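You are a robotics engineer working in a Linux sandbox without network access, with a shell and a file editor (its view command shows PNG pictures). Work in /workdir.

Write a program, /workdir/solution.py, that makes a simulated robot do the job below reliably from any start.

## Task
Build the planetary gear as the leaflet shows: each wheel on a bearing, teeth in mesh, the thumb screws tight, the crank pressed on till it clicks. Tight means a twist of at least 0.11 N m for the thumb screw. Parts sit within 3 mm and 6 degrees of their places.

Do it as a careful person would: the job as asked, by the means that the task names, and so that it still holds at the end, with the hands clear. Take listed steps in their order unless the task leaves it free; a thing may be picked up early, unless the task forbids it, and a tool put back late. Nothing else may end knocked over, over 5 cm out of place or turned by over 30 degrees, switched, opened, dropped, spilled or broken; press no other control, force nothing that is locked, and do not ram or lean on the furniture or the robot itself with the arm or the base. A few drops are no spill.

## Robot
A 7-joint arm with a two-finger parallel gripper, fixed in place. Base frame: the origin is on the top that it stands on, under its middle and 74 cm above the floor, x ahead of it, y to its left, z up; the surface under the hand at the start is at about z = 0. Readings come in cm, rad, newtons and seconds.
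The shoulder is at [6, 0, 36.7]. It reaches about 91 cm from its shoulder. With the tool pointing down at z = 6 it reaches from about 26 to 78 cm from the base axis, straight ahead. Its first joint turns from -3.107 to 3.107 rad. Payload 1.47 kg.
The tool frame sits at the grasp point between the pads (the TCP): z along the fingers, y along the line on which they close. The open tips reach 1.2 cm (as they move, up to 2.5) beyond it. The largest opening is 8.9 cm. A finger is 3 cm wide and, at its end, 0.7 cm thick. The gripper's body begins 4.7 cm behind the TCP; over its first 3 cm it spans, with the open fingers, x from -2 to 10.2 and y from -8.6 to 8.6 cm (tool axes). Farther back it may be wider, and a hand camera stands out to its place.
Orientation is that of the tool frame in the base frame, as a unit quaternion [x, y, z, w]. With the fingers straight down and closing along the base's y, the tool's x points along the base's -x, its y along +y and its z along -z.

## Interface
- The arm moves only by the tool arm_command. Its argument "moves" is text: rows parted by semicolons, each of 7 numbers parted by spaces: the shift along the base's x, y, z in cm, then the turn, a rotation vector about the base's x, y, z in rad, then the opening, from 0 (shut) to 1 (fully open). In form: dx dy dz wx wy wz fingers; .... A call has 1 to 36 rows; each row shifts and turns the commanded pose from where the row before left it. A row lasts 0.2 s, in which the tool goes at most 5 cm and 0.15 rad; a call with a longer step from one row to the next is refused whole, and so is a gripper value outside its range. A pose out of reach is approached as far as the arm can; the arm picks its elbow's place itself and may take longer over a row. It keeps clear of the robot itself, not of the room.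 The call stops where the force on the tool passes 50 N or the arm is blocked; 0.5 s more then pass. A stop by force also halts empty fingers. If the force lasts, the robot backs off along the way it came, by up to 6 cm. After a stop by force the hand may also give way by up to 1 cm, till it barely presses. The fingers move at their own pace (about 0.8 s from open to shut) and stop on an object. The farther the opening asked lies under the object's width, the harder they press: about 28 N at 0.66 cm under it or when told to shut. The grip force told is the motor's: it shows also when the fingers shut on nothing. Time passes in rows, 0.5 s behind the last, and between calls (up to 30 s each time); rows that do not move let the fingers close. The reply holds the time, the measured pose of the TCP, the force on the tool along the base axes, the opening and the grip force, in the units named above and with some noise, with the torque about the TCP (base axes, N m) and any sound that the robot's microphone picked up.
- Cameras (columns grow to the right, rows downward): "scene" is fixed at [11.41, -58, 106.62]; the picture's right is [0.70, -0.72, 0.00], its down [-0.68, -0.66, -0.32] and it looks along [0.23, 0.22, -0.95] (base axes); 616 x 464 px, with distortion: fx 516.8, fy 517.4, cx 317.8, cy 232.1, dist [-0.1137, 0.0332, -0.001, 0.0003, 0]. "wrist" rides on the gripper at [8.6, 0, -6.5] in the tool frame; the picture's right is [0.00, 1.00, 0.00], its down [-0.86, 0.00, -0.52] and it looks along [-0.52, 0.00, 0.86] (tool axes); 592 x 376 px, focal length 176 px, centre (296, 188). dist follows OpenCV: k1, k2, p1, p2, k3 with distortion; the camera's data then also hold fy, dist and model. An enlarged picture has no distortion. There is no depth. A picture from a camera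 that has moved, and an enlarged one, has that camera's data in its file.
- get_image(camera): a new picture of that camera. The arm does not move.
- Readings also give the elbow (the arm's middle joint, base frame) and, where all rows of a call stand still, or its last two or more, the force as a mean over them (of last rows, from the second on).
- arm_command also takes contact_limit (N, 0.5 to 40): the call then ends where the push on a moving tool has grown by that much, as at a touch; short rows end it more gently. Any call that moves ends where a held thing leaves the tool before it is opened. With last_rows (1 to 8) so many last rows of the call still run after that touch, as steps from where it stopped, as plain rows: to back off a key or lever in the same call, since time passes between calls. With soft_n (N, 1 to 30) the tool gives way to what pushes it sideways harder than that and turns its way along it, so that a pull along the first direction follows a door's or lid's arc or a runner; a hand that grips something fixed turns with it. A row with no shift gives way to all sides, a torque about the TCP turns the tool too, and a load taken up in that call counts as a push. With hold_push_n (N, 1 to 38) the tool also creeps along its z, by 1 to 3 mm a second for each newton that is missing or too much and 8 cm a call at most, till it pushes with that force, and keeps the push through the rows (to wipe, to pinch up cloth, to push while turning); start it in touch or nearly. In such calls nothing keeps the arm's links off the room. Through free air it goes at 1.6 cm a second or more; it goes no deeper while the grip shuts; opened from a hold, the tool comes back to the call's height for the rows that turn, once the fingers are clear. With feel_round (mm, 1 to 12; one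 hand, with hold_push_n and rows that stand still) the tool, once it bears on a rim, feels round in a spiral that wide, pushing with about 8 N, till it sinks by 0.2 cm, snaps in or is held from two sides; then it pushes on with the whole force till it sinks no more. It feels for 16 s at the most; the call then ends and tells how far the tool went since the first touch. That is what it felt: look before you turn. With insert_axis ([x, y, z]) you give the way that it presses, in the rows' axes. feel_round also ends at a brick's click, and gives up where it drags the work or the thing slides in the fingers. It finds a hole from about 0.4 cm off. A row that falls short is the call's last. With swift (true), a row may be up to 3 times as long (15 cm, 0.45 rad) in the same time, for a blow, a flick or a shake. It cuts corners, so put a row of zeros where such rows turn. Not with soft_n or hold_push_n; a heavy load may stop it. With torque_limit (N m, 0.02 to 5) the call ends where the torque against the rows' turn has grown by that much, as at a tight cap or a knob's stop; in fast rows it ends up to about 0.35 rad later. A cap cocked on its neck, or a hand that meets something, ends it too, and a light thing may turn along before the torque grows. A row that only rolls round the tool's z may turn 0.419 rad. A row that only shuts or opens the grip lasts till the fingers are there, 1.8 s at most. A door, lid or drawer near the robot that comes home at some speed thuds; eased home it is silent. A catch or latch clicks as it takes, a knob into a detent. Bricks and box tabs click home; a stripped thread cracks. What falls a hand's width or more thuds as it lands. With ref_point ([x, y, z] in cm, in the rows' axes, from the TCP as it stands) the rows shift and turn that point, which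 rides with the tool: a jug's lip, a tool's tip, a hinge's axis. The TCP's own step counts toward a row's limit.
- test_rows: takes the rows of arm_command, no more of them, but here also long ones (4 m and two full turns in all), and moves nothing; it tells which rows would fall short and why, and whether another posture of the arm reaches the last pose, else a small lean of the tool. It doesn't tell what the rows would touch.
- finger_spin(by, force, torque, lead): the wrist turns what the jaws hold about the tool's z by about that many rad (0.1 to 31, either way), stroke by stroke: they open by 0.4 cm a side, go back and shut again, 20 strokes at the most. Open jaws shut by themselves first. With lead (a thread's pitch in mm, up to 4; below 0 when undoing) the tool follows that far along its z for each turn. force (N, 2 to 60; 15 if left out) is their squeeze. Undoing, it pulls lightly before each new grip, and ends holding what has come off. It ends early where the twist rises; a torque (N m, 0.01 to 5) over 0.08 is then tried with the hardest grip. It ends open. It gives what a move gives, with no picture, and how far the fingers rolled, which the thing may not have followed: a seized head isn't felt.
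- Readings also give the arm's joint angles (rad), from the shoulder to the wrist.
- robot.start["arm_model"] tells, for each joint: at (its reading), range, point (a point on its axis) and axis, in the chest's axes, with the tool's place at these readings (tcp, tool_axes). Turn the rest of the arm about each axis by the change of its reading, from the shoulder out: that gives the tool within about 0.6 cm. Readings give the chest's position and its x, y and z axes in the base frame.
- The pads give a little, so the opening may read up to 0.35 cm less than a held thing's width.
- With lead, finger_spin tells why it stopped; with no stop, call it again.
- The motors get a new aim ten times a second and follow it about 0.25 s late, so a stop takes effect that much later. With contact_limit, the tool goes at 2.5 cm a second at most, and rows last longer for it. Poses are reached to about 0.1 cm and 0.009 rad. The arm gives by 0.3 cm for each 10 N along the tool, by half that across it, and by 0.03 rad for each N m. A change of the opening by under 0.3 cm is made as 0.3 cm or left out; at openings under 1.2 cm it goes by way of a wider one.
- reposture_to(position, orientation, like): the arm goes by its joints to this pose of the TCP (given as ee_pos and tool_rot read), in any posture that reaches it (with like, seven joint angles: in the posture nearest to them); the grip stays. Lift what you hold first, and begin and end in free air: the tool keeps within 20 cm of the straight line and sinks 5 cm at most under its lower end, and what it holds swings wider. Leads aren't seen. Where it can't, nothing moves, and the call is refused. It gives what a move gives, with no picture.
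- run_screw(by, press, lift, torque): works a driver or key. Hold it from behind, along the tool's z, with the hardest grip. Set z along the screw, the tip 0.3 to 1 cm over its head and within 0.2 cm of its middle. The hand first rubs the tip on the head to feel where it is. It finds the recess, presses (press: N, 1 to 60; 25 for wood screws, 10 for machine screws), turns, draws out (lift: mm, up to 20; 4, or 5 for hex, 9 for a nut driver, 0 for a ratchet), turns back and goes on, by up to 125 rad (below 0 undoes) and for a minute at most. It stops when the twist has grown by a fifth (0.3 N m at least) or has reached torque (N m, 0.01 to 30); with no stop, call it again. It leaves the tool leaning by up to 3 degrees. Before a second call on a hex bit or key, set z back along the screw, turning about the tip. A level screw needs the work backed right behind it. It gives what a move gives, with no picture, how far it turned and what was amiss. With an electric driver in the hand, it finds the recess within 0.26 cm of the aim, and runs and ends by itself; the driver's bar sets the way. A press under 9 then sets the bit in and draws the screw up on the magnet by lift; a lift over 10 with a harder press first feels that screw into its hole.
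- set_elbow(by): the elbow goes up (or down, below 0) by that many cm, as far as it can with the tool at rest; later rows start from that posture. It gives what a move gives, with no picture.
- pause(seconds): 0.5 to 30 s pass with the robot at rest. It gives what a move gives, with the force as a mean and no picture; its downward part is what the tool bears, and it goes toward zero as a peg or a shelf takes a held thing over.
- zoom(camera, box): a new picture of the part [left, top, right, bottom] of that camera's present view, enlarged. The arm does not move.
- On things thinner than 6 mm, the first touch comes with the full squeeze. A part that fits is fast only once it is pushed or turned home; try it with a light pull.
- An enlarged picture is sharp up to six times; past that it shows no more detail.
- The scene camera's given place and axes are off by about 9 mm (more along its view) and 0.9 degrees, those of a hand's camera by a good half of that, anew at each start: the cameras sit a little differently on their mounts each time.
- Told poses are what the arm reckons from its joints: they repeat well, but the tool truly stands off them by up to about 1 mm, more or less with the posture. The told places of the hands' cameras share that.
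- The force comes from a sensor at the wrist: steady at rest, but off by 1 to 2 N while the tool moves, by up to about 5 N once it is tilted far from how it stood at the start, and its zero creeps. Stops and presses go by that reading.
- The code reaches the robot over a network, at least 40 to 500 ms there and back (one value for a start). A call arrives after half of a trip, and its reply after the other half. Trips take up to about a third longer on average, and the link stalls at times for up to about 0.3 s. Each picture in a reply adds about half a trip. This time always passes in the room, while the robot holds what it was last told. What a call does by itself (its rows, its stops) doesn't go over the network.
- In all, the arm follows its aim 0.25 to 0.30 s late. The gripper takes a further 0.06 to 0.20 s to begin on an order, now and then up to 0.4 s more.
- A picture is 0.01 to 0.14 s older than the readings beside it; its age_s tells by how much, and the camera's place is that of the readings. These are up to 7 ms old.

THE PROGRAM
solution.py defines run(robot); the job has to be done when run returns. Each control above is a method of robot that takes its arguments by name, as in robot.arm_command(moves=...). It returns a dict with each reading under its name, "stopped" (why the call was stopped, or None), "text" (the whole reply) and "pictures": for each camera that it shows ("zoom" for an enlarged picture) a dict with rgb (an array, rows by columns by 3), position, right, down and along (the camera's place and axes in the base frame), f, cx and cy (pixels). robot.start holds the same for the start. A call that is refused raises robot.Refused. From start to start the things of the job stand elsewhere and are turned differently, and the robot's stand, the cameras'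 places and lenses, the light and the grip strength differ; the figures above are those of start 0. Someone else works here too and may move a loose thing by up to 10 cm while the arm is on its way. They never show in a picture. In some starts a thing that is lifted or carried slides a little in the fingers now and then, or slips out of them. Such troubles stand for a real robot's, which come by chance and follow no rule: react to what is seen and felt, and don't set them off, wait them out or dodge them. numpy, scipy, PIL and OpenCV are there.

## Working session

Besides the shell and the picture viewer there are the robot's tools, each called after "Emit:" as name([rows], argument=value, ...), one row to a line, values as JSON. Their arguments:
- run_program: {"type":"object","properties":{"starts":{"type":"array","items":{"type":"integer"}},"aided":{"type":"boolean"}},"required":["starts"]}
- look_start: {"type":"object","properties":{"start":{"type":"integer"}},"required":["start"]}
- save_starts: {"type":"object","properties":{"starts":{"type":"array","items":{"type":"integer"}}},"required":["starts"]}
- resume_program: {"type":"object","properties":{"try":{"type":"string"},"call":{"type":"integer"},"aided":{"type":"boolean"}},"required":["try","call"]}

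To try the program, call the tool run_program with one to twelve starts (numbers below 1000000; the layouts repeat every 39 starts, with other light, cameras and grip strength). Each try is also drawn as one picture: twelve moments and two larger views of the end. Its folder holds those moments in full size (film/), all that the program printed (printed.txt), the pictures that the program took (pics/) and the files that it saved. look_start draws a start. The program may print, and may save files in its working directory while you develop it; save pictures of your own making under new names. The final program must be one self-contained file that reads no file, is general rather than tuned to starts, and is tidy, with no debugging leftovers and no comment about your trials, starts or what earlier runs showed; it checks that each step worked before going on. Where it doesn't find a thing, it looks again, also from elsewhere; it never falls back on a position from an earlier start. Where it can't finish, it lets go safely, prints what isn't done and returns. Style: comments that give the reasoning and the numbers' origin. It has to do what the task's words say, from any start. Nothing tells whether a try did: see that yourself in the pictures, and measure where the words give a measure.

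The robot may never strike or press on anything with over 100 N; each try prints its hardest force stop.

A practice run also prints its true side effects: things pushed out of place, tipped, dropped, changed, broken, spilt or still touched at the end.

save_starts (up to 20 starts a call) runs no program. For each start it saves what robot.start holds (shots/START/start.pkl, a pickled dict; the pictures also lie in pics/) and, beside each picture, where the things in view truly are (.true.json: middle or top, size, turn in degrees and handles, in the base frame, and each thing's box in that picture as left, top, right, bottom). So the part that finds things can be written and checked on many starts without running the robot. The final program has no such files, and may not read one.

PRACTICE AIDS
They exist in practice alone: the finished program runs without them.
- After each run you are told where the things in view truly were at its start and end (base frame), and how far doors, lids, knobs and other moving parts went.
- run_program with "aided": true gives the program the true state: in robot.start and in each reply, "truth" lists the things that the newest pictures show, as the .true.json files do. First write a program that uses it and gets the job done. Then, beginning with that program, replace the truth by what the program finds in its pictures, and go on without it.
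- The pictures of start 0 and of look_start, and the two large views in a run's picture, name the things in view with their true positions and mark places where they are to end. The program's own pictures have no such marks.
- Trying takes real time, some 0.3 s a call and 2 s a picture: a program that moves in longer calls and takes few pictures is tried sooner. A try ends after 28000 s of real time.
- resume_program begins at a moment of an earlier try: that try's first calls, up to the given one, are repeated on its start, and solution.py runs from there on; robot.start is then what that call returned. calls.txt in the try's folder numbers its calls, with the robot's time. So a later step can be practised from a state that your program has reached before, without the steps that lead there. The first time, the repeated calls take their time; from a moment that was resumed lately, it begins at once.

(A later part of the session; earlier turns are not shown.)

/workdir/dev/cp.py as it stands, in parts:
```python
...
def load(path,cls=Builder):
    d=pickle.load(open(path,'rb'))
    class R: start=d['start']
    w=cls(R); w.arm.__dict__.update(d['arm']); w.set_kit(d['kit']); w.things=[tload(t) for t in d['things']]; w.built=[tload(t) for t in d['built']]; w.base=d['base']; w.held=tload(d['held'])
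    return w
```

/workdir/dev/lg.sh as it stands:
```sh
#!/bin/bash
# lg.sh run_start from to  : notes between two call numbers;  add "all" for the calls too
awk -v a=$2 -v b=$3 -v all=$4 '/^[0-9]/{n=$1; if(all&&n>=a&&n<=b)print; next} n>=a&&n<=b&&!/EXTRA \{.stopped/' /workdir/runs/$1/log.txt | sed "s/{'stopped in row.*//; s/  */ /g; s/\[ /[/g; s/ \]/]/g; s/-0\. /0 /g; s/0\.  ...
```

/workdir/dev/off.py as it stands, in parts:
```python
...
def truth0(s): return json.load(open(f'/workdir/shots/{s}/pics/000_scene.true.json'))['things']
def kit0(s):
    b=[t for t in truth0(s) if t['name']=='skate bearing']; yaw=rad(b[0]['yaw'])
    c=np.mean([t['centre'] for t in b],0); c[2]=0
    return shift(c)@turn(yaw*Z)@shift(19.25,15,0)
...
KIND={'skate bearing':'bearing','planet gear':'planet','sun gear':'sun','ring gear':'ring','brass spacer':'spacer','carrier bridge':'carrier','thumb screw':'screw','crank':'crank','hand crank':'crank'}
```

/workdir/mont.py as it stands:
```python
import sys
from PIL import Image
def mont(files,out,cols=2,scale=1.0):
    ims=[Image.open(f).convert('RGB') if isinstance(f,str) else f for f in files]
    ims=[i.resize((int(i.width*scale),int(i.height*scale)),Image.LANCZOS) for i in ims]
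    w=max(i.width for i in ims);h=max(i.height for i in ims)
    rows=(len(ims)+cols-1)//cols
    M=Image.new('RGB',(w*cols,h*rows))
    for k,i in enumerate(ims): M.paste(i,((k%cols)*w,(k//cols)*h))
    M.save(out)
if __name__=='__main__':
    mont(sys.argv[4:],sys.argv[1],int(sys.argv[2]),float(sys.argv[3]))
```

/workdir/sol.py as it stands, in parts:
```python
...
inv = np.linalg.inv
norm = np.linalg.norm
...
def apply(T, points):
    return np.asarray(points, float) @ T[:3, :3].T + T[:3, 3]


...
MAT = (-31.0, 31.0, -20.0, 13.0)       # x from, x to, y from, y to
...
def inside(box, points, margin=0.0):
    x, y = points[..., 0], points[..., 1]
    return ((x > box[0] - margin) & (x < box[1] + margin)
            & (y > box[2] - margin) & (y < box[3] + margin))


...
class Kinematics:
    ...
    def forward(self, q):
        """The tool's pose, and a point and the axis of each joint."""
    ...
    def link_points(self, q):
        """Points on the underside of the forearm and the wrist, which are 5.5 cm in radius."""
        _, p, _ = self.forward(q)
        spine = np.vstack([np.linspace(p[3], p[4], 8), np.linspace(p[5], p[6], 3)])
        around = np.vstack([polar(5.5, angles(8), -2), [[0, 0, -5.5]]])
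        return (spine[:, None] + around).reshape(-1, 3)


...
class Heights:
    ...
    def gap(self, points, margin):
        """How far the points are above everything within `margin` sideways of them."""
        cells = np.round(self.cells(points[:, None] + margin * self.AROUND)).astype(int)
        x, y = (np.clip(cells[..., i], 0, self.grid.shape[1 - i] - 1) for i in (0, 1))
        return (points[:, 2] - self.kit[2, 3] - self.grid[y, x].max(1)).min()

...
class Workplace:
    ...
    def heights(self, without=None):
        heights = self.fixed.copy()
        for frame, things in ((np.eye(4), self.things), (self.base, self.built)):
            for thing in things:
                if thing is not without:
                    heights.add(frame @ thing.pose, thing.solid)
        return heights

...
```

View /workdir/v/a.png

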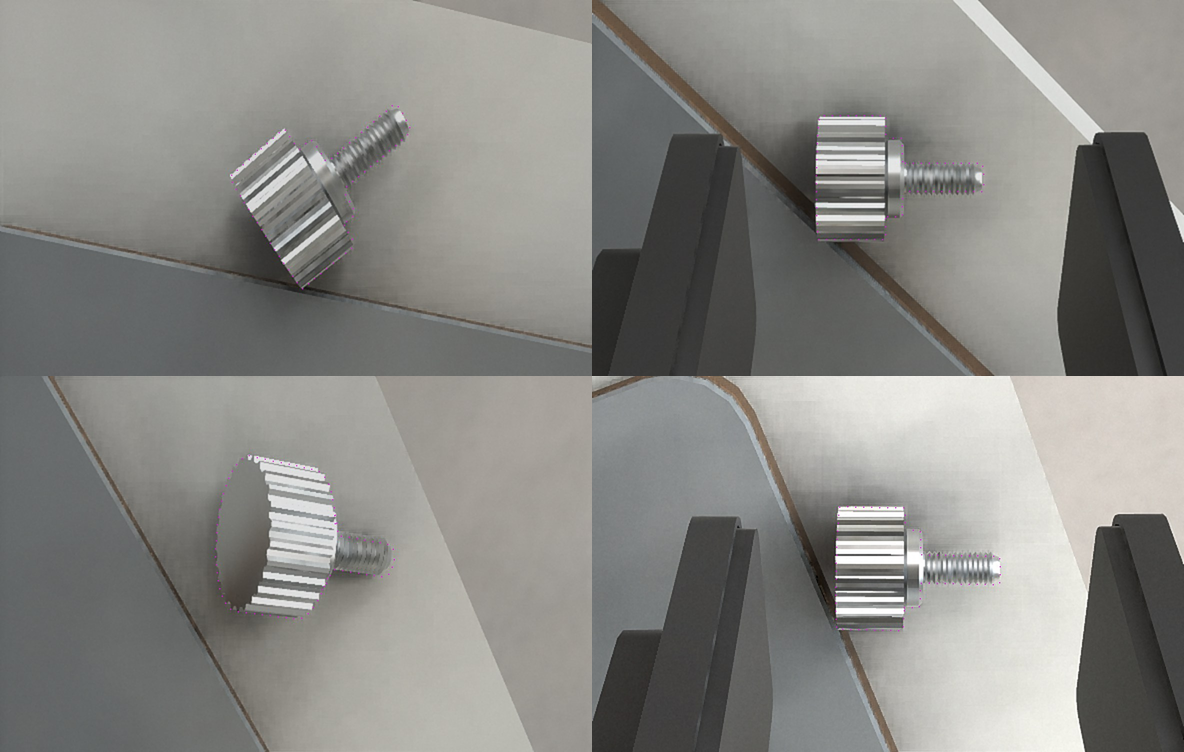

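```bash
cd /workdir; cat dev/off.py dev/cp.py dev/fake.py; ls shots/15 shots/15/pics; python3 -c "
import json;d=json.load(open('shots/15/pics/000_scene.true.json'));print(str(d)[:1500])"
```

```text
import sys, json, pickle, glob, time
sys.path.insert(0,'/workdir')
from sol import *
from PIL import Image
from mont import mont
np.set_printoptions(suppress=True,precision=3,linewidth=170)
def loadpic(path):
    d=json.load(open(path+'.json')); d['rgb']=np.array(Image.open(path+'.png').convert('RGB')); return d
def vload(d): return View(d['picture'],d['mount'],d['gains'])
def overlay(view,pts,s=2,col=(255,0,255),im=None):
    if im is None: im=cv2.resize(view.picture['rgb'],None,fx=s,fy=s,interpolation=cv2.INTER_CUBIC)
    for u in view.project(pts)*s-0.5: cv2.circle(im,(int(round(u[0])),int(round(u[1]))),1,col,-1)
    return im
def truth0(s): return json.load(open(f'/workdir/shots/{s}/pics/000_scene.true.json'))['things']
def kit0(s):
    b=[t for t in truth0(s) if t['name']=='skate bearing']; yaw=rad(b[0]['yaw'])
    c=np.mean([t['centre'] for t in b],0); c[2]=0
    return shift(c)@turn(yaw*Z)@shift(19.25,15,0)
class Dummy:
    def __init__(s,n): s.start=pickle.load(open(f'/workdir/shots/{n}/start.pkl','rb'))
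STARTS=[0,2,3,4,6,8,10,12,16,17]
def data(s): return pickle.load(open(f'/workdir/runs/006_start{s}/data.pkl','rb'))
KIND={'skate bearing':'bearing','planet gear':'planet','sun gear':'sun','ring gear':'ring','brass spacer':'spacer','carrier bridge':'carrier','thumb screw':'screw','crank':'crank','hand crank':'crank'}
import sys; sys.path.insert(0,'/workdir/dev')
from off import *
def tload(d):
    if d is None: return None
    t=object.__new__(Thing); t.__dict__.update(d); return t
def load(path,cls=Builder):
    d=pickle.load(open(path,'rb'))
    class R: start=d['start']
    w=cls(R); w.arm.__dict__.update(d['arm']); w.set_kit(d['kit']); w.things=[tload(t) for t in d['things']]; w.built=[tload(t) for t in d['built']]; w.base=d['base']; w.held=tload(d['held'])
    return w
"""Dry run: kinematic fake robot, perfect perception, collision check against the true heights."""
import sys; sys.path.insert(0,'/workdir/dev')
from off import *
import sol, traceback
FITS=pickle.load(open('/workdir/dev/fits.pkl','rb'))
class Fake:
    class Refused(Exception): pass
    def __init__(s,n):
        s.start=Dummy(n).start; s.kin=Kinematics(s.start); s.T=told_pose(s.start); s.q=np.array(s.start['joint angles']); s.o=8.87; s.t=0; s.calls=0
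        s.floor=-99; s.width=0; s.aim=None; s.hit=set(); s.ctx=''; s.pics=0; s.check=None
    def reply(s,stopped=None,F=0,text=''):
        s.calls+=1; s.t+=0.8
        q=s.kin.inverse(s.T)
        if q is not None: s.q=q
        return {'t':s.t,'ee_pos':s.T[:3,3].tolist(),'tool_rot':Rotation.from_matrix(s.T[:3,:3]).as_quat().tolist(),'contact_force':[0,0,F],'wrist_torque':[0,0,0],'opening':s.o,'joint angles':s.q.tolist(),'stopped':stopped,'text':text}
    def arm_command(s,moves,contact_limit=None,**k):
        rows=np.array([[float(v) for v in r.split()] for r in moves.split(';')]); assert len(rows)<=36 and np.isfinite(rows).all()
        pen=getattr(s,'pen',0)
        for r in rows:
            assert norm(r[:3])<=5 and (norm(r[3:6])<=0.15 or (not r[:3].any() and norm(r[3:6])<=.419)),r
            s.t+=max(0.2,norm(r[:3])/2.5) if contact_limit else 0.2
            o=max(r[6]*8.88,s.width); s.t+=abs(o-s.o)*0.1; s.o=o
            s.T=shift(r[:3]-pen*Z)@about(s.T[:3,3],r[3:6])@s.T
            pen=max(0,s.floor-s.T[2,3]); s.T[2,3]+=pen
            if s.check: s.check()
            if pen and contact_limit: s.pen=0; return s.reply('touch')
        s.pen=pen
        return dict(s.reply(F=pen/0.04),heard='snap' if pen>.5 and 'crank' in s.ctx else '')
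    def finger_spin(s,**k): s.t+=160; s.o=2.7; s.width=0; s.spun=1; return s.reply(stopped='torque asked')
    def reposture_to(s,position,orientation,like):
        s.T=told_pose(dict(ee_pos=position,tool_rot=orientation)); s.t+=3; return s.reply()
    def zoom(s,camera,box):
        p=dict(s.start['pictures']['wrist']); C=s.T@CAMERA; k=592/(box[2]-box[0]); s.t+=.5; s.pics+=1
        p.update(right=C[:3,0],down=C[:3,1],along=C[:3,2],position=C[:3,3],f=p['f']*k,cx=(p['cx']-box[0])*k,cy=(p['cy']-box[1])*k); p.pop('fy',0)
        return {'pictures':{'zoom':p}}
def dry(n,steps=None,verbose=False):
    D=data(n); kit=D['kit']; R=Fake(n)
    truth=[Thing(k,T) for k,v in FITS.items() for s,T,_ in v if s==n and k!='bearing']
    truth+=[Thing('bearing',kit@shift(*at,1.4)) for at in BEARING_PEGS]
    for t in D['truth']:
        if t['name']=='planet gear' and min(norm((np.array(t['centre'])-x.middle)[:2]) for x in truth if x.kind=='planet')>1:
            truth.append(Thing('planet',shift(np.array(t['centre'])-.7*Z)@turn(rad(t['yaw'])*Z)))
    sol.measure=lambda kind,views,near,kit:(lambda t:(t.pose.copy(),.9) if t and norm((t.middle-near)[:2])<3 else (None,0))(min([t for t in truth if t.kind==kind],key=lambda t:norm(t.middle-near),default=None))
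    def note(what,*a):
        if what=='plan': (verbose or not a[2] or a[1]!='direct') and print('   plan',a[0],a[1],a[2] and (round(a[2].grasp.cost,2),round(a[2].opening,1),round(float(a[2].grasp.pose[:3,0]@a[2].grasp.up),2)))
        elif what in('TROUBLE',) or (what=='goal' and a[0]>1): print('  ',what,*a)
    sol.note=note; sol.refine=lambda cues,T,*a:(T,.9)
    class B(Builder):
        def survey(s,tiles,aside=np.zeros(3)):
            def add(*a): pass
            s.maps.add=add; Builder.survey(s,tiles,aside)
        def part_fitter(s,thing,margin=.4):
            f=Builder.part_fitter(s,thing,margin)
            return lambda start,pivot,spread:(start,.9)
        def heights(s,without=None): return Builder.heights(s,without)
        def locate(s): b=s.base; sol.search_level=lambda *a:np.zeros(4); Builder.locate(s); s.base=b
        def planets_heading(s): Builder.planets_heading(s); return 0.
        def pick(s,thing,pick):
            t=min(truth,key=lambda t:norm(t.middle-thing.middle)); R.skip=t; s.hmap=None; assert norm(t.middle-thing.middle)<.5
            g=s.arm.grip
            def grip(w):
                if w==0: R.width=pick.grasp.width
                g(w)
            s.arm.grip=grip
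            try: Builder.pick(s,thing,pick)
            finally: s.arm.grip=g
            truth.remove(t)
        def let_go(s):
            t=Builder.let_go(s); R.width=0; R.floor=-99
            if norm((t.middle-s.base[:3,3])[:2])>7: truth.append(Thing(t.kind,t.pose@about((0,0,1.105),PI*X) if t.kind=='spacer' and t.pose[2,2]<-.7 else t.pose)); R.skip=truth[-1]
            s.hmap=None; return t
        def move_part(s,thing,seats=()):
            if verbose: at=inv(kit)@thing.pose; print('   move',thing.kind,at[:3,3],'axis',at[:3,2],'reach',round(norm((thing.middle-s.arm.kin.shoulder)[:2])),'rel heading',round(wrap(heading(thing.pose[:3,2])-heading(s.arm.kin.shoulder-thing.middle)),2))
            return Builder.move_part(s,thing,seats)
        def recover(s): raise Hopeless('stop')
        def set_down(s,goal): R.floor=(goal@inv(s.held.pose))[2,3]; Builder.set_down(s,goal)
        def work_in(s,seat,step): R.floor=(s.base@seat@inv(s.held.pose))[2,3]+max(step.bites-.15,0); return Builder.work_in(s,seat,step)
        def tap_in(s,mouth): R.spun=0; R.floor=(mouth@inv(s.held.pose))[2,3]-LEAD_IN; print('   tap lean',round(np.degrees(np.arccos(-R.T[2,2]))),'outward',round(np.degrees(wrap(heading(-R.T[:3,2])-heading((mouth-s.base)[:3,3])))),R.q); return Builder.tap_in(s,mouth)
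        def find_head(s,screw): return s.base@shift(*screw.pose[:2,3],PIN_TOP-LEAD_IN-THREAD*R.spun)
        def press(s,part,spot,opening,start,limit=44):
            R.floor=apply(s.base@part.pose,spot)[2]+tip_reach(opening); r=Builder.press(s,part,spot,opening,start,limit); R.floor=-99; return r
    w=B(R); w.set_kit(kit); w.maps=Survey(kit); w.hmap=None; R.skip=None
    for b,d in D['survey']: w.maps.add(b,vload(d),kit,[])
    def check():
        if w.hmap is None:
            w.hmap=w.fixed.copy()
            for t in truth:
                if t is not R.skip: w.hmap.add(t.pose,t.solid)
            for t in w.built[:-1 if 'screw' in R.ctx and w.built[-1].kind=='screw' and len(w.built)>int(R.ctx[5:])+1 else None]: w.hmap.add(w.base@t.pose,t.solid)
        g=w.hmap.gap(apply(R.T,np.vstack(hand_points(round(R.o,1)))),0.0)
        if g<-0.08 and R.ctx not in R.hit: R.hit.add(R.ctx); print('   COLLISION',R.ctx,round(g,2),apply(inv(kit),R.T[:3,3]),R.o,[f.name for f in traceback.extract_stack() if 'sol.py' in f.filename][-6:])
    R.check=check
    w.survey(TILES); times=[round(R.t)]
    for i,step in enumerate(STEPS):
        if steps and step.kind not in steps: w.built.append(Thing(step.kind,shift(step.place)@turn(PIN_ANGLES[0]*Z*(step.kind=='carrier')))); continue
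        R.ctx=f'{step.kind}{i}'; t0=R.t; c0=time.time(); w.hmap=None
        try: w.do(step)
        except Trouble as e: print('   FAILED',R.ctx,e); break
        times.append((step.kind[:2],round(R.t-t0),round(time.time()-c0)))
    w.withdraw(); print(n,'t',round(R.t),'calls',R.calls,'pics',R.pics,' '.join(str(t).replace(' ','').replace("'",'') for t in times),flush=True)
if __name__=='__main__':
    for n in [int(a) for a in sys.argv[1].split(',')]: dry(n,sys.argv[2].split(',') if len(sys.argv)>2 else None,len(sys.argv)>3)
shots/15:
pics
start.pkl

shots/15/pics:
000_scene.json
000_scene.png
000_scene.true.json
000_wrist.json
000_wrist.png
000_wrist.true.json
{'time_s': 0.0, 'things': [{'name': 'skate bearing', 'centre': [2.7, -27.0, 1.8], 'size': [2.2, 2.2, 0.7], 'yaw': -45.0, 'tilt': 0, 'foot_top_z': [1.4, 2.1], 'box': [157, 242, 168, 253]}, {'name': 'skate bearing', 'centre': [6.6, -30.9, 1.8], 'size': [2.2, 2.2, 0.7], 'yaw': -45.0, 'tilt': 0, 'foot_top_z': [1.4, 2.1], 'box': [184, 243, 195, 254]}, {'name': 'skate bearing', 'centre': [10.5, -34.8, 1.8], 'size': [2.2, 2.2, 0.7], 'yaw': -45.0, 'tilt': 0, 'foot_top_z': [1.4, 2.1], 'box': [210, 244, 221, 255]}, {'name': 'skate bearing', 'centre': [14.3, -38.7, 1.8], 'size': [2.2, 2.2, 0.7], 'yaw': -45.0, 'tilt': 0, 'foot_top_z': [1.4, 2.1], 'box': [236, 244, 248, 255]}, {'name': 'planet gear', 'centre': [5.8, -39.5, 1.2], 'size': [4.2, 4.2, 1.4], 'yaw': 33.0, 'tilt': 13, 'foot_top_z': [-0.1, 2.4], 'box': [204, 271, 225, 291]}, {'name': 'brass spacer', 'centre': [44.2, -62.3, 1.9], 'size': [1.3, 1.3, 2.2], 'yaw': -91.0, 'tilt': 0, 'foot_top_z': [0.8, 3.0], 'box': [422, 229, 431, 237]}, {'name': 'planet gear', 'centre': [19.3, -44.3, 1.5], 'size': [4.2, 4.2, 1.4], 'yaw': 162.0, 'tilt': 0, 'foot_top_z': [0.8, 2.2], 'box':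 [268, 243, 289, 264]}, {'name': 'brass spacer', 'centre': [30.0, -60.0, 1.9], 'size': [1.3, 1.3, 2.2], 'yaw': -62.0, 'tilt': 0, 'foot_top_z': [0.8, 3.0], 'box': [366, 269, 374, 276]}, {'name': 'planet gear', 'centre': [18.0, -31.2, 1.5], 'size': [4.2, 4.2, 1.4], 'yaw': 120.0, 'tilt': 0, 'foot_top_z': [0.8, 2.2], 'box': [221, 202, 242, 222]}, {'name': 'brass spacer', 
```

```bash
cd /workdir; python3 - <<'E'
import sys; sys.path.insert(0,'dev')
from off import *
for s in list(range(20)):
    k=kit0(s); out=[]
    for t in truth0(s):
        kind=KIND.get(t['name'])
        if not kind or kind=='bearing': continue
        c=apply(inv(k),t['centre']); r=norm(np.array(t['centre'][:2])-[6,0])
        if not inside(MAT,c,-1.2) or r>68: out.append(f"{kind[:4]}({c[0]:.0f},{c[1]:.1f},z{c[2]:.1f},t{t['tilt']},r{r:.0f})")
    print(s,'kit r',round(norm(k[:2,3]-[6,0])),' '.join(out))
E
```

```text
0 kit r 44 plan(-32,-21.5,z1.1,t12,r22) spac(24,-18.6,z1.9,t0,r70) spac(32,-13.7,z1.1,t0,r77) spac(32,-3.9,z1.1,t0,r76) sun(-14,-21.5,z3.8,t18,r35) carr(24,7.4,z1.2,t0,r70)
1 kit r 44 plan(-31,-20.8,z1.2,t15,r22) spac(33,-7.1,z0.6,t90,r77) spac(15,14.5,z1.1,t0,r61) scre(-0,-20.0,z1.7,t90,r47) scre(22,12.1,z1.7,t90,r68)
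2 kit r 45 plan(-9,-21.6,z1.1,t13,r45) spac(25,6.8,z1.9,t0,r69) spac(32,-10.2,z1.1,t0,r78) sun(-31,-21.6,z3.7,t15,r31) scre(30,-13.2,z1.7,t90,r77) scre(31,-5.0,z1.0,t93,r76) scre(25,-8.1,z1.7,t90,r71)
3 kit r 43 plan(-15,-21.5,z1.2,t14,r40) spac(27,-3.1,z1.9,t0,r70) spac(26,-20.8,z1.1,t0,r74)
4 kit r 45 plan(4,-21.2,z1.2,t15,r56) spac(10,-21.2,z0.6,t90,r61) sun(-5,-21.4,z3.8,t20,r48) carr(24,3.7,z1.2,t0,r68)
5 kit r 45 spac(20,-16.6,z1.9,t0,r68) plan(10,-19.0,z1.5,t0,r60) scre(-16,-21.3,z0.9,t90,r40) scre(25,0.1,z1.7,t90,r70) scre(30,2.1,z1.7,t90,r74)
6 kit r 43 spac(-12,-19.1,z1.9,t0,r37) plan(11,-20.8,z1.3,t17,r58) spac(16,14.9,z0.6,t90,r59) sun(30,-13.2,z4.1,t0,r74) scre(25,10.4,z1.7,t90,r68)
7 kit r 43 plan(-32,-20.4,z1.2,t14,r25) scre(9,-20.1,z1.0,t93,r56) scre(28,4.3,z1.7,t90,r70)
8 kit r 38 plan(0,-21.0,z1.2,t16,r44) sun(-14,-21.7,z3.7,t16,r34) scre(4,12.0,z1.7,t90,r43) scre(20,-20.1,z1.0,t93,r62)
9 kit r 43 spac(-6,-19.9,z1.9,t0,r46) spac(30,-17.8,z1.9,t0,r77) scre(24,-17.2,z1.7,t90,r71) scre(32,-7.0,z0.9,t90,r76)
10 kit r 43 spac(22,-21.4,z0.7,t90,r71) plan(2,-19.5,z1.5,t0,r52) spac(26,0.7,z1.9,t0,r69) sun(12,-19.4,z4.1,t0,r61) carr(29,-8.3,z1.2,t0,r73) scre(27,-21.6,z0.9,t90,r75)
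11 kit r 38 plan(-18,-20.3,z1.4,t23,r30) spac(29,-15.3,z1.9,t0,r69) spac(-0,-19.1,z1.9,t0,r43) carr(-3,13.8,z1.0,t11,r36) scre(21,-20.8,z0.9,t90,r63)
12 kit r 49 plan(-32,-20.9,z0.7,t0,r31) spac(20,-10.4,z1.9,t0,r70) spac(-2,-19.8,z1.9,t0,r53) spac(30,-14.4,z1.9,t0,r81) sun(23,-18.8,z4.1,t0,r76) carr(23,1.7,z1.2,t0,r72)
13 kit r 45 spac(25,-1.6,z1.9,t0,r70) plan(-8,-20.5,z1.4,t20,r45) spac(24,-9.8,z1.9,t0,r70) sun(5,-21.7,z3.7,t17,r56) scre(28,-17.5,z1.7,t90,r76) scre(26,6.4,z1.7,t90,r70)
14 kit r 43 plan(-10,-21.6,z1.1,t13,r43) carr(26,3.2,z1.2,t0,r68) scre(30,-12.8,z1.7,t90,r75) scre(12,12.7,z1.7,t90,r54)
15 kit r 45 plan(-16,-21.6,z1.2,t13,r40) spac(27,-10.6,z1.9,t0,r73) spac(15,-19.0,z1.9,t0,r65) sun(10,-22.5,z3.6,t12,r62) scre(25,-21.6,z0.9,t90,r74) scre(26,5.5,z1.7,t90,r71)
16 kit r 43 plan(-10,-21.1,z1.2,t15,r37) plan(16,-21.4,z1.2,t14,r61) spac(-1,-21.4,z1.1,t0,r46) sun(1,12.5,z4.1,t0,r46)
17 kit r 45 spac(-2,-21.3,z0.6,t90,r50) plan(-5,14.0,z1.2,t16,r40) plan(7,13.5,z1.4,t21,r52) spac(29,-2.8,z1.9,t0,r74) carr(16,12.9,z1.2,t11,r61) scre(28,2.9,z1.7,t90,r72)
18 kit r 45 spac(0,12.4,z1.9,t0,r45) plan(-6,14.0,z1.2,t16,r39) spac(27,-19.4,z1.9,t0,r76) plan(11,-21.7,z1.1,t13,r62) carr(25,5.6,z1.2,t0,r70) scre(32,-10.7,z0.9,t90,r78) scre(24,-17.7,z1.7,t90,r72)
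19 kit r 44 spac(0,14.8,z0.6,t90,r48) plan(-14,-21.1,z1.2,t16,r35) spac(30,3.4,z1.9,t0,r74) scre(30,-10.6,z1.7,t90,r75) scre(30,-2.8,z1.7,t90,r74)
```

```bash
cd /workdir; W=420 dev/lg.sh 017_start17 828 840 all; python3 - <<'E'
import sys; sys.path.insert(0,'dev')
from cp import *
w=load('runs/017_start17/cp_15.pkl')
for q in ([-0.8,1.1,0,1.75,0.1,-0.6,-0.1],):
    T,p,a=w.arm.kin.forward(np.array(q)); print(T); print(apply(inv(w.kit),p)); print(w.heights().gap(w.arm.kin.link_points(np.array(q)),1.0))
print(w.robot.start['arm_model'])
E
```

```text
828 zoom
829 4 t1418.7 [55.03 -51.57 10.23] F[0.6 0.9 -0.2] T[-0.12 0.11 0.02] o8.89 g0.0 q[-0.6 1.3 -0.5 0.8 0.5 1.2 1.5] 
830 zoom
# examine 830 screw 0.93 merit 2.21 [28.76 2.79 1.75] tilt 90.0
# plan screw direct ('cost', 1.32, 'open', 3.1, 'z.up', -0.62, 'cam', 0.79)
831 1 t1421.9 [55.02 -51.58 10.22] F[0.3 0.8 -0.1] T[-0.11 0.06 0.01] o3.08 g0.2 q[-0.6 1.3 -0.5 0.8 0.5 1.2 1.5] 
832 14 t1425.5 [52.84 -51.57 7.83] F[0.8 0.9 -0.3] T[-0.08 0.07 -0.13] o3.08 g0.2 q[-0.8 1.0 0.0 1.8 0.1 -0.6 -0.1] 
833 zoom
# fit 833 screw 0.95 [0.07 0.06 0 0 0 -0.]
834 1 t1426.4 [52.92 -51.53 5.74] F[1.1 0.9 0.1] T[-0.05 0.12 -0.16] o3.08 g0.0 q[-0.8 1.1 0.0 1.8 0.1 -0.6 -0.1] 
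835 6 {lim4} t1428.2 [53.12 -51.78 4.17] F[1.0 0.7 0.3] T[-0.02 0.13 -0.14] o3.08 g0.1 q[-0.8 1.1 0.0 1.7 0.1 -0.6 -0.1] {'the forearm leant on something up to 25 N': ''}
836 1 t1429.0 [53.18 -51.92 4.38] F[1.2 0.7 0.1] T[-0.04 0.13 -0.16] o3.08 g0.1 q[-0.8 1.2 0.0 1.7 0.1 -0.6 -0.1] hardest press of base trunk or arm so far: 48 N {'the forearm leant on something up to 48 N': '' 'hardest press of base trunk or arm so far': '48 N'}
837 1 t1430.2 [53.14 -51.98 4.33] F[1.2 0.7 0.1] T[-0.04 0.12 -0.15] o1.85 g27.8 q[-0.8 1.2 0.0 1.7 0.1 -0.6 -0.1] hardest press of base trunk or arm so far: 48 N {'the forearm leant on something up to 48 N': '' 'hardest press of base trunk or arm so far': '48 N'}
# picked screw 1.85 [-0.93 0 0.1 0.01 -0.02 0.]
838 3 t1431.4 [52.78 -51.2 4.65] F[1.0 0.8 -0.3] T[-0.05 0.11 -0.15] o1.8 g28.0 q[-0.8 1.1 0.0 1.8 0.1 -0.6 -0.1] hardest press of base trunk or arm so far: 48 N {'the forearm leant on something up to 42 N': '' 'hardest press of base trunk or arm so far': '48 N'}
# goal 0.04
839 19 t1436.0 [35.1 -41.31 15.37] F[0.0 0.7 -0.4] T[-0.06 0.02 0.06] o1.8 g27.7 q[-0.9 0.9 -0.1 1.3 -0.1 1.6 -0.2] hardest press of base trunk or arm so far: 48 N {'hardest press of base trunk or arm so far': '48 N'}
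840 zoom
# fit 840 screw 0.73 [-0.06 -0.03 -0.17 0 0.01 -0.]
# fit 840 screw 0.72 [0 -0.04 -0.18 0 0.01 -0.]
[[  0.451  -0.74    0.5    53.039]
 [ -0.441  -0.671  -0.596 -51.364]
 [  0.776   0.048  -0.629   5.11 ]
 [  0.      0.      0.      1.   ]]
[[-44.282   6.304  36.766]
 [-44.282   6.304  36.766]
 [-18.167   5.928  50.061]
 [-15.785   5.894  45.375]
 [  1.485   5.651  14.802]
 [  1.485   5.651  14.802]
 [ 13.733   4.305  14.602]]
4.743815910418332
{'at': [-1.0945, -0.40282, 0.08814, 2.61049, 0.04224, 0.93532, 2.10207], 'range': [[-3.05433, 3.05433], [-2.02458, 2.05949], [-3.05433, 3.05433], [-0.05236, 3.15905], [-3.05433, 3.05433], [-1.65806, 3.10669], [-3.05433, 3.05433]], 'point': [[6.0, 0.0, 0.0], [6.0, 0.0, 0.0], [0.73, 10.21, 26.96], [3.35, 6.14, 29.01], [19.93, -21.38, 14.84], [19.93, -21.38, 14.84], [23.77, -27.91, 5.12]], 'axis': [[0.0, 0.0, 1.0], [0.8887, 0.4584, 0.0], [-0.1797, 0.3484, 0.92], [0.8481, 0.5286, -0.0345], [0.4074, -0.6925, -0.5954], [0.8617, 0.5075, -0.0006], [-0.0017, 0.0016, -1.0]], 'slides': [False, False, False, False, False, False, False], 'tcp': [23.74, -27.89, -9.86], 'tool_axes': [[-1.0, -0.0009, 0.0017], [-0.0009, 1.0, 0.0016], [-0.0017, 0.0016, -1.0]]}
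```

```bash
cd /workdir; n=$(grep -n "has not stayed" runs/017_start13/log.txt | head -1 | cut -d: -f1); sed -n $((n-22)),$((n+16))p runs/017_start13/log.txt | grep "^#" | cut -c1-160; echo; grep -n "BUILT" runs/017_start15/log.txt | cut -c1-90 | tail -8; sed -n 880,941p runs/017_start15/log.txt | sed 's/{.stopped in row.*//' | cut -c1-215
```

```text
# locate 452 [-0.   -0.01  0.01] -0.0 0.89
# lowered 1.07 [-0.05  0.03]
# stir 0.18 [-0.06  0.15 -0.19] [ 0.2 -0.1  0.1]
# lowered 0.16 [-0.02  0.16]
# step 0.04 [0.8 0.5 2.9] [ 28.55 -39.78] 1.55
# step 0.04 [-0.3  1.7  7.9] [ 28.55 -39.78] 1.55
# worked ring 0.04
# fit 465 ring 0.97 [-0.01  0.1   0.51  0.05 -0.06 -0.  ]
# confirm ring 0.97 1.06
# TROUBLE the ring has not stayed in its place
# survey 4 [('rin', 0, -3, 0.4), ('rin', 0, 0, 0.7), ('cra', -2, -12, 1.0), ('scr', 6, -11, 2.3), ('scr', -11, -15, 1.8), ('scr', -16, -15, 1.7), ('scr', -3, 15

606:# BUILT sun t 638.4 base [-0.03 -0.    0.01] 0.0
651:# BUILT ring t 680.7 base [-0.01 -0.01 -0.01] 0.0
711:# BUILT spacer t 743.1 base [-0.06  0.03 -0.02] 0.0
748:# BUILT spacer t 783.7 base [-0.03  0.02 -0.02] 0.0
815:# BUILT spacer t 860.0 base [-0.05  0.01 -0.02] 0.0
856:# BUILT carrier t 900.1 base [-0.03  0.01 -0.03] 0.0
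940:# BUILT screw t 1134.1 base [-0.01  0.05  0.01] -0.0
1039:# BUILT screw t 1401.4 base [-1.16 -0.92  0.  ] -0.15
593 zoom
# fit 593 screw 0.62 [ 0.02 -0.02 -0.13 -0.   -0.01  0.  ]
# fit 593 screw 0.62 [ 0.   -0.02 -0.13 -0.   -0.02  0.  ]
594 arm_com 1  t931.3 [47.58 -42.61 4.62] F[-0.1 -0.2 0.1] T[0.01 0.0 -0.02] o1.8 g28.5 q[-0.8 0.8 0.0 1.7 -0.1 0.6 1.3]  
595 arm_com 6 {'contact_limit': 2.5} t933.3 [47.46 -42.62 3.35] F[-0.1 -0.2 0.5] T[-0.02 0.0 -0.02] o1.8 g27.7 q[-0.8 0.9 0.0 1.7 -0.1 0.6 1.3] stopped in row 6: touch 
596 arm_com 1  t935.0 [47.48 -42.64 3.35] F[-0.1 0.0 0.3] T[-0.01 0.0 -0.03] o2.48 g0.0 q[-0.8 0.9 0.0 1.7 -0.1 0.6 1.3]  
597 arm_com 3  t936.5 [47.5 -42.67 6.8] F[-0.3 0.0 0.2] T[-0.02 -0.02 -0.02] o2.48 g0.1 q[-0.8 0.8 0.0 1.7 -0.0 0.7 1.3]  
598 arm_com 1  t938.1 [47.51 -42.69 6.85] F[0.0 -0.1 0.2] T[0.01 0.03 -0.01] o8.88 g0.1 q[-0.8 0.8 0.0 1.7 -0.0 0.7 1.3]  
599 arm_com 3  t940.4 [51.82 -34.85 10.31] F[-0.1 0.1 0.3] T[-0.03 0.0 -0.02] o8.88 g0.2 q[-0.7 0.7 0.0 1.8 -0.0 0.7 1.5]  
600 zoom
601 arm_com 2  t942.1 [48.51 -40.96 10.49] F[0.3 0.3 0.3] T[-0.04 0.04 -0.02] o8.88 g0.0 q[-0.8 0.7 0.0 1.7 -0.0 0.7 1.3]  
602 zoom
# examine 602 screw 0.85 merit 1.0 [14.79  7.5   1.76] tilt 90.0
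# plan screw direct ('cost', 1.32, 'open', 3.1, 'z.up', -0.62, 'cam', 0.79)
603 arm_com 1  t947.7 [48.48 -40.98 10.46] F[0.0 -0.1 0.2] T[0.0 0.01 -0.03] o3.08 g0.0 q[-0.8 0.7 0.0 1.7 -0.0 0.7 1.4]  
604 repostu 1  t952.9 [48.52 -40.93 10.44] F[0.0 -0.1 0.2] T[-0.01 0.03 -0.02] o3.08 g0.1 q[-0.8 0.7 0.1 1.7 -0.1 0.7 -2.4]  
605 arm_com 14  t956.7 [46.72 -44.02 7.84] F[-0.1 0.0 0.3] T[-0.05 0.04 -0.01] o3.08 g0.1 q[-1.2 1.3 0.3 0.9 0.5 1.5 -2.3]  
606 zoom
# fit 606 screw 0.95 [-0.01 -0.02  0.   -0.   -0.    0.01]
607 arm_com 1  t958.4 [46.86 -44.08 5.78] F[-0.3 -0.9 1.1] T[-0.04 0.04 0.01] o3.08 g0.0 q[-1.2 1.3 0.3 0.9 0.5 1.5 -2.3]  
608 arm_com 6 {'contact_limit': 4} t960.4 [46.76 -43.88 3.51] F[-0.9 0.8 2.6] T[-0.04 0.03 0.02] o3.04 g0.1 q[-1.2 1.4 0.3 0.8 0.4 1.5 -2.3]  
609 arm_com 1  t961.9 [46.74 -43.91 3.53] F[0.4 -1.8 2.8] T[-0.06 0.02 -0.02] o1.84 g28.5 q[-1.2 1.4 0.3 0.8 0.4 1.5 -2.3]  
# picked screw 1.84 [-0.03 -0.   -0.04 -0.   -0.   -0.  ]
610 arm_com 3  t963.3 [46.74 -43.77 5.22] F[0.2 -0.1 -0.1] T[-0.04 0.04 0.01] o1.84 g28.0 q[-1.2 1.3 0.3 0.9 0.5 1.5 -2.3]  
# goal 0.38
611 arm_com 17  t967.8 [37.06 -33.81 15.84] F[0.4 0.3 0.0] T[-0.04 0.05 0.02] o1.84 g27.8 q[-0.4 0.7 -0.4 1.6 -0.1 1.4 -0.5]  
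612 zoom
# fit 612 screw 0.79 [ 0.16  0.04 -0.12  0.   -0.01  0.  ]
# fit 612 screw 0.77 [ 0.    0.05 -0.13  0.   -0.02  0.  ]
613 zoom
# locate 613 [-0.01 -0.01  0.04] 0.0 0.71
614 arm_com 2  t970.4 [37.06 -33.78 10.47] F[0.4 -0.2 0.7] T[-0.01 0.0 -0.03] o1.84 g28.0 q[-0.4 0.8 -0.3 1.7 -0.0 1.3 -0.5]  
615 arm_com 1  t971.5 [36.97 -33.65 10.45] F[0.0 -0.1 0.2] T[-0.01 0.0 -0.02] o1.84 g28.2 q[-0.4 0.8 -0.3 1.7 -0.0 1.3 -0.5]  
616 arm_com 1  t972.6 [37.03 -33.75 10.45] F[0.0 0.1 0.0] T[-0.03 -0.01 0.0] o1.84 g28.2 q[-0.4 0.8 -0.3 1.7 -0.0 1.3 -0.5]  
617 arm_com 2  t973.8 [37.04 -33.74 10.46] F[0.1 0.0 0.0] T[-0.02 0.0 -0.01] o1.84 g28.2 q[-0.4 0.8 -0.3 1.7 -0.0 1.3 -0.5]  
618 arm_com 8 {'contact_limit': 2.5} t976.4 [36.99 -33.74 9.42] F[-0.3 -0.1 1.0] T[-0.03 0.02 -0.01] o1.84 g27.3 q[-0.4 0.8 -0.3 1.6 -0.0 1.3 -0.4] stopped in row 8: touch 
619 arm_com 5  t978.3 [37.04 -33.71 9.72] F[-1.1 -1.5 0.4] T[-0.06 0.06 0.01] o1.84 g28.3 q[-0.4 0.8 -0.3 1.7 -0.0 1.3 -0.4]  
# tap [0. 0.] [ 0.02  0.   -0.31] 0.61 [-1.2 -1.5  0.4]
620 arm_com 1  t979.4 [37.03 -33.71 9.44] F[-1.0 -0.6 1.5] T[-0.02 0.02 0.0] o1.84 g27.2 q[-0.4 0.8 -0.3 1.7 -0.0 1.3 -0.4]  
621 arm_com 1  t981.2 [37.02 -33.71 9.44] F[0.2 0.1 0.4] T[-0.02 0.01 -0.01] o2.52 g0.0 q[-0.4 0.8 -0.3 1.7 -0.0 1.3 -0.4]  
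622 arm_com 4  t983.0 [37.01 -33.67 14.93] F[0.0 0.2 0.2] T[-0.03 0.01 -0.01] o2.52 g0.0 q[-0.4 0.7 -0.4 1.7 -0.1 1.4 -0.5]  
623 arm_com 1  t984.0 [37.01 -33.68 14.91] F[0.1 0.1 0.0] T[-0.02 0.03 0.0] o2.52 g0.1 q[-0.4 0.7 -0.4 1.7 -0.1 1.4 -0.5]  
624 arm_com 9  t986.7 [35.2 -33.34 14.35] F[0.1 0.1 0.5] T[-0.03 0.04 -0.03] o2.52 g0.1 q[-0.7 0.2 -0.2 2.3 0.1 0.6 -1.5]  
625 zoom
# locate 625 [ 0.04  0.06 -0.  ] -0.0 0.84
626 zoom
# head 626 0.73 [-0.04  0.    6.07]
627 arm_com 1  t989.2 [35.32 -33.17 11.32] F[-0.2 -0.1 0.5] T[-0.01 0.01 -0.02] o2.52 g0.0 q[-0.7 0.3 -0.2 2.3 0.1 0.5 -1.5]  
628 arm_com 1  t990.3 [35.28 -33.31 11.43] F[-0.1 0.0 0.3] T[-0.02 0.02 -0.01] o2.52 g0.1 q[-0.7 0.3 -0.2 2.3 0.1 0.5 -1.5]  
629 arm_com 1  t991.3 [35.36 -33.22 11.3] F[0.1 0.1 0.5] T[-0.03 0.04 -0.02] o2.52 g0.1 q[-0.7 0.3 -0.2 2.3 0.1 0.5 -1.5]  
630 arm_com 3 {'contact_limit': 4} t992.8 [35.25 -33.2 10.35] F[-0.1 -0.1 0.3] T[0.0 0.0 -0.03] o2.52 g0.0 q[-0.7 0.3 -0.2 2.4 0.1 0.4 -1.5]  
631 finger_ 1 {'by': 31 'torque': 0.16 'lead': 0.8} t1055.7 [35.28 -33.25 10.17] F[0.0 0.2 0.6] T[-0.05 0.03 -0.02] o2.83 g0.1 q[0.2 0.7 -1.0 2.3 0.9 0.7 2.9] fingers rolled: 20.595 | strokes: 7 {'fingers rolled': 2
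632 zoom
# head 632 0.71 [-0.05  0.02  5.83]
# spun  20.6 7
633 finger_ 1 {'by': 31 'torque': 0.16 'lead': 0.8} t1131.9 [35.23 -33.33 10.05] F[0.0 0.2 0.6] T[-0.03 0.03 -0.02] o2.81 g0.0 q[-0.2 0.5 -0.6 2.3 0.5 0.5 1.1] fingers rolled: 17.523 | strokes: 8 | stopped: the twis
634 zoom
# head 634 0.77 [-0.06 -0.1   5.69]
# spun the twist at the wrist rose to the torque asked for 17.52 8
635 arm_com 3  t1134.1 [35.23 -33.34 14.07] F[0.1 0.2 0.8] T[-0.05 0.03 -0.01] o2.81 g0.2 q[-0.1 0.3 -0.7 2.3 0.4 0.6 1.2]  
# BUILT screw t 1134.1 base [-0.01  0.05  0.01] -0.0
# CHECKPOINT 14 call 635
```

```bash
cd /workdir; sed -n 985,1030p runs/017_start15/log.txt | sed 's/{.stopped in row.*//' | cut -c1-200 | grep -v "^# fit"; python3 mont.py v/a.png 2 0.5 runs/017_start13/fit465.jpg runs/017_start15/loc68*.jpg runs/017_start15/loc69*.jpg
```

```text
669 repostu 1  t1201.6 [47.03 -40.87 12.98] F[-0.3 0.0 0.9] T[0.07 0.04 0.02] o3.17 g0.1 q[-0.8 0.5 0.0 2.0 -2.4 0.3 2.6]  
670 arm_com 1  t1202.8 [46.86 -40.89 12.94] F[0.0 0.1 1.0] T[0.06 0.07 -0.02] o3.17 g0.2 q[-0.8 0.5 0.0 2.0 -2.4 0.3 2.6]  
671 arm_com 2  t1204.0 [47.01 -40.92 7.86] F[0.2 0.2 0.8] T[0.06 0.07 -0.04] o3.17 g0.0 q[-0.9 0.7 0.1 2.0 -2.5 0.4 2.7]  
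672 zoom
673 arm_com 1  t1205.7 [46.92 -40.8 5.77] F[-0.1 0.4 0.7] T[0.02 0.05 -0.02] o3.17 g0.1 q[-0.9 0.7 0.1 2.0 -2.5 0.4 2.7]  
674 arm_com 6 {'contact_limit': 4} t1207.8 [46.93 -40.85 3.61] F[0.0 0.1 1.1] T[0.08 0.09 -0.02] o3.17 g0.1 q[-0.9 0.8 0.1 2.0 -2.5 0.4 2.7]  
675 arm_com 1  t1209.2 [46.94 -40.83 3.64] F[0.2 0.8 2.1] T[0.06 0.07 -0.02] o1.84 g27.8 q[-0.9 0.8 0.1 2.0 -2.5 0.4 2.7]  
# picked screw 1.84 [-0.02  0.   -0.    0.    0.   -0.  ]
676 arm_com 3  t1210.6 [46.89 -40.9 5.37] F[0.2 0.1 0.4] T[0.04 0.08 -0.03] o1.84 g27.7 q[-0.9 0.7 0.1 2.0 -2.5 0.4 2.7]  
# goal 1.4
677 arm_com 26  t1217.1 [27.91 -36.2 15.66] F[-0.2 0.2 0.6] T[-0.1 0.07 -0.04] o1.8 g28.0 q[-1.7 0.5 0.3 2.1 0.6 1.1 0.7]  
678 zoom
679 zoom
# locate 679 [-1.15 -1.03  0.03] -0.16 0.63
680 arm_com 2  t1220.7 [26.36 -35.45 10.1] F[0.0 0.4 0.7] T[-0.13 0.08 -0.05] o1.8 g28.1 q[-1.7 0.5 0.3 2.2 0.7 0.9 0.6]  
681 arm_com 2  t1222.0 [26.33 -35.48 10.13] F[0.0 0.1 0.7] T[-0.09 0.1 -0.01] o1.8 g28.2 q[-1.7 0.5 0.3 2.2 0.7 0.9 0.6]  
682 arm_com 8 {'contact_limit': 2.5} t1224.2 [26.37 -35.44 9.65] F[-0.3 0.0 1.1] T[-0.08 0.08 -0.02] o1.8 g28.3 q[-1.7 0.5 0.3 2.2 0.7 0.9 0.6] stopped in row 7: touch 
683 arm_com 5  t1226.0 [26.36 -35.43 9.95] F[-0.1 0.2 0.6] T[-0.08 0.09 -0.05] o1.8 g27.7 q[-1.7 0.5 0.3 2.2 0.7 0.9 0.6]  
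# tap [0. 0.] [-0.    0.02  0.25] 0.05 [-0.1  0.1 -0.1]
684 arm_com 8 {'contact_limit': 2.5} t1228.3 [26.28 -35.51 9.66] F[-0.4 0.3 1.4] T[-0.1 0.06 -0.05] o1.8 g28.0 q[-1.7 0.5 0.3 2.2 0.7 0.9 0.6] stopped in row 7: touch 
685 arm_com 5  t1230.2 [26.3 -35.52 9.96] F[-0.1 0.5 0.6] T[-0.12 0.09 -0.05] o1.8 g28.2 q[-1.7 0.5 0.3 2.2 0.7 0.9 0.6]  
# tap [-0.1  0. ] [-0.06 -0.07  0.26] 0.04 [-0.1  0.4 -0.1]
686 arm_com 8 {'contact_limit': 2.5} t1232.6 [26.42 -35.34 9.1] F[0.1 0.7 1.7] T[-0.07 0.06 -0.01] o1.8 g28.0 q[-1.7 0.6 0.3 2.2 0.7 0.9 0.6] stopped in row 8: touch 
687 arm_com 5  t1234.5 [26.44 -35.39 9.41] F[-1.1 1.0 0.2] T[-0.05 0.1 -0.01] o1.8 g28.1 q[-1.7 0.5 0.3 2.2 0.7 0.9 0.6]  
# tap [0.1 0. ] [ 0.08  0.06 -0.29] 0.6 [-1.1  0.9 -0.5]
688 arm_com 1  t1235.6 [26.47 -35.36 9.09] F[-0.3 0.7 1.2] T[-0.07 0.07 -0.02] o1.8 g27.4 q[-1.7 0.6 0.3 2.2 0.7 0.9 0.6]  
689 arm_com 1  t1236.8 [26.47 -35.37 9.08] F[0.0 0.4 0.8] T[-0.09 0.07 -0.05] o2.52 g0.1 q[-1.7 0.6 0.3 2.2 0.7 0.9 0.6]  
690 arm_com 4  t1238.6 [26.4 -35.34 14.95] F[0.0 0.4 0.6] T[-0.1 0.06 -0.05] o2.52 g0.0 q[-1.7 0.4 0.3 2.2 0.7 1.0 0.6]  
691 arm_com 1  t1239.7 [26.41 -35.36 14.93] F[-0.1 0.4 0.6] T[-0.11 0.05 -0.05] o2.52 g0.0 q[-1.7 0.4 0.3 2.2 0.7 1.0 0.6]  
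692 arm_com 24  t1245.3 [27.97 -34.32 14.22] F[0.1 0.2 0.4] T[-0.05 0.02 -0.02] o2.52 g0.1 q[-1.5 0.2 0.5 2.5 -0.2 0.5 -0.7]  
693 zoom
# locate 693 [-0.01  0.06 -0.03] 0.01 0.91
694 zoom
# head 694 0.69 [0.14 0.13 6.29]
695 arm_com 1  t1247.9 [28.18 -34.18 11.61] F[-0.1 0.4 0.9] T[-0.08 0.0 -0.01] o2.52 g0.0 q[-1.5 0.3 0.5 2.5 -0.3 0.4 -0.6]  
696 arm_com 1  t1249.0 [28.14 -34.33 11.65] F[0.2 0.6 1.0] T[-0.09 0.05 -0.02] o2.52 g0.0 q[-1.5 0.3 0.5 2.5 -0.3 0.4 -0.6]  
697 arm_com 1  t1250.0 [28.17 -34.35 11.65] F[0.2 0.3 0.9] T[-0.06 0.05 -0.03] o2.52 g0.0 q[-1.5 0.3 0.5 2.5 -0.3 0.5 -0.6]  
698 arm_com 3 {'contact_limit': 4} t1251.5 [28.1 -34.17 10.45] F[0.0 0.4 1.0] T[-0.05 0.04 -0.02] o2.52 g0.0 q[-1.5 0.3 0.4 2.5 -0.3 0.4 -0.6]  
699 finger_ 1 {'by': 31 'torque': 0.16 'lead': 0.8} t1314.2 [27.96 -34.17 10.18] F[0.1 0.2 0.7] T[-0.04 0.06 -0.02] o2.83 g0.1 q[0.1 0.5 -1.0 2.4 0.9 0.6 3.0] fingers rolled: 20.071 | strokes: 7 {'fin
700 zoom
# head 700 0.72 [-0.03  0.    5.81]
# spun  20.07 7
701 finger_ 1 {'by': 31 'torque': 0.16 'lead': 0.8} t1374.7 [27.97 -34.13 10.0] F[-0.1 0.3 0.9] T[-0.05 0.03 -0.01] o2.83 g0.0 q[0.1 0.6 -1.0 2.4 0.9 0.6 2.8] fingers rolled: 15.533 | strokes: 6 {'finTraceback (most recent call last):
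  File "/workdir/mont.py", line 12, in <module>
    mont(sys.argv[4:],sys.argv[1],int(sys.argv[2]),float(sys.argv[3]))
    ~~~~^^^^^^^^^^^^^^^^^^^^^^^^^^^^^^^^^^^^^^^^^^^^^^^^^^^^^^^^^^^^^^
  File "/workdir/mont.py", line 4, in mont
    ims=[Image.open(f).convert('RGB') if isinstance(f,str) else f for f in files]
         ~~~~~~~~~~^^^
    fp = builtins.open(filename, "rb")
FileNotFoundError: [Errno 2] No such file or directory: 'runs/017_start15/loc68*.jpg'
```

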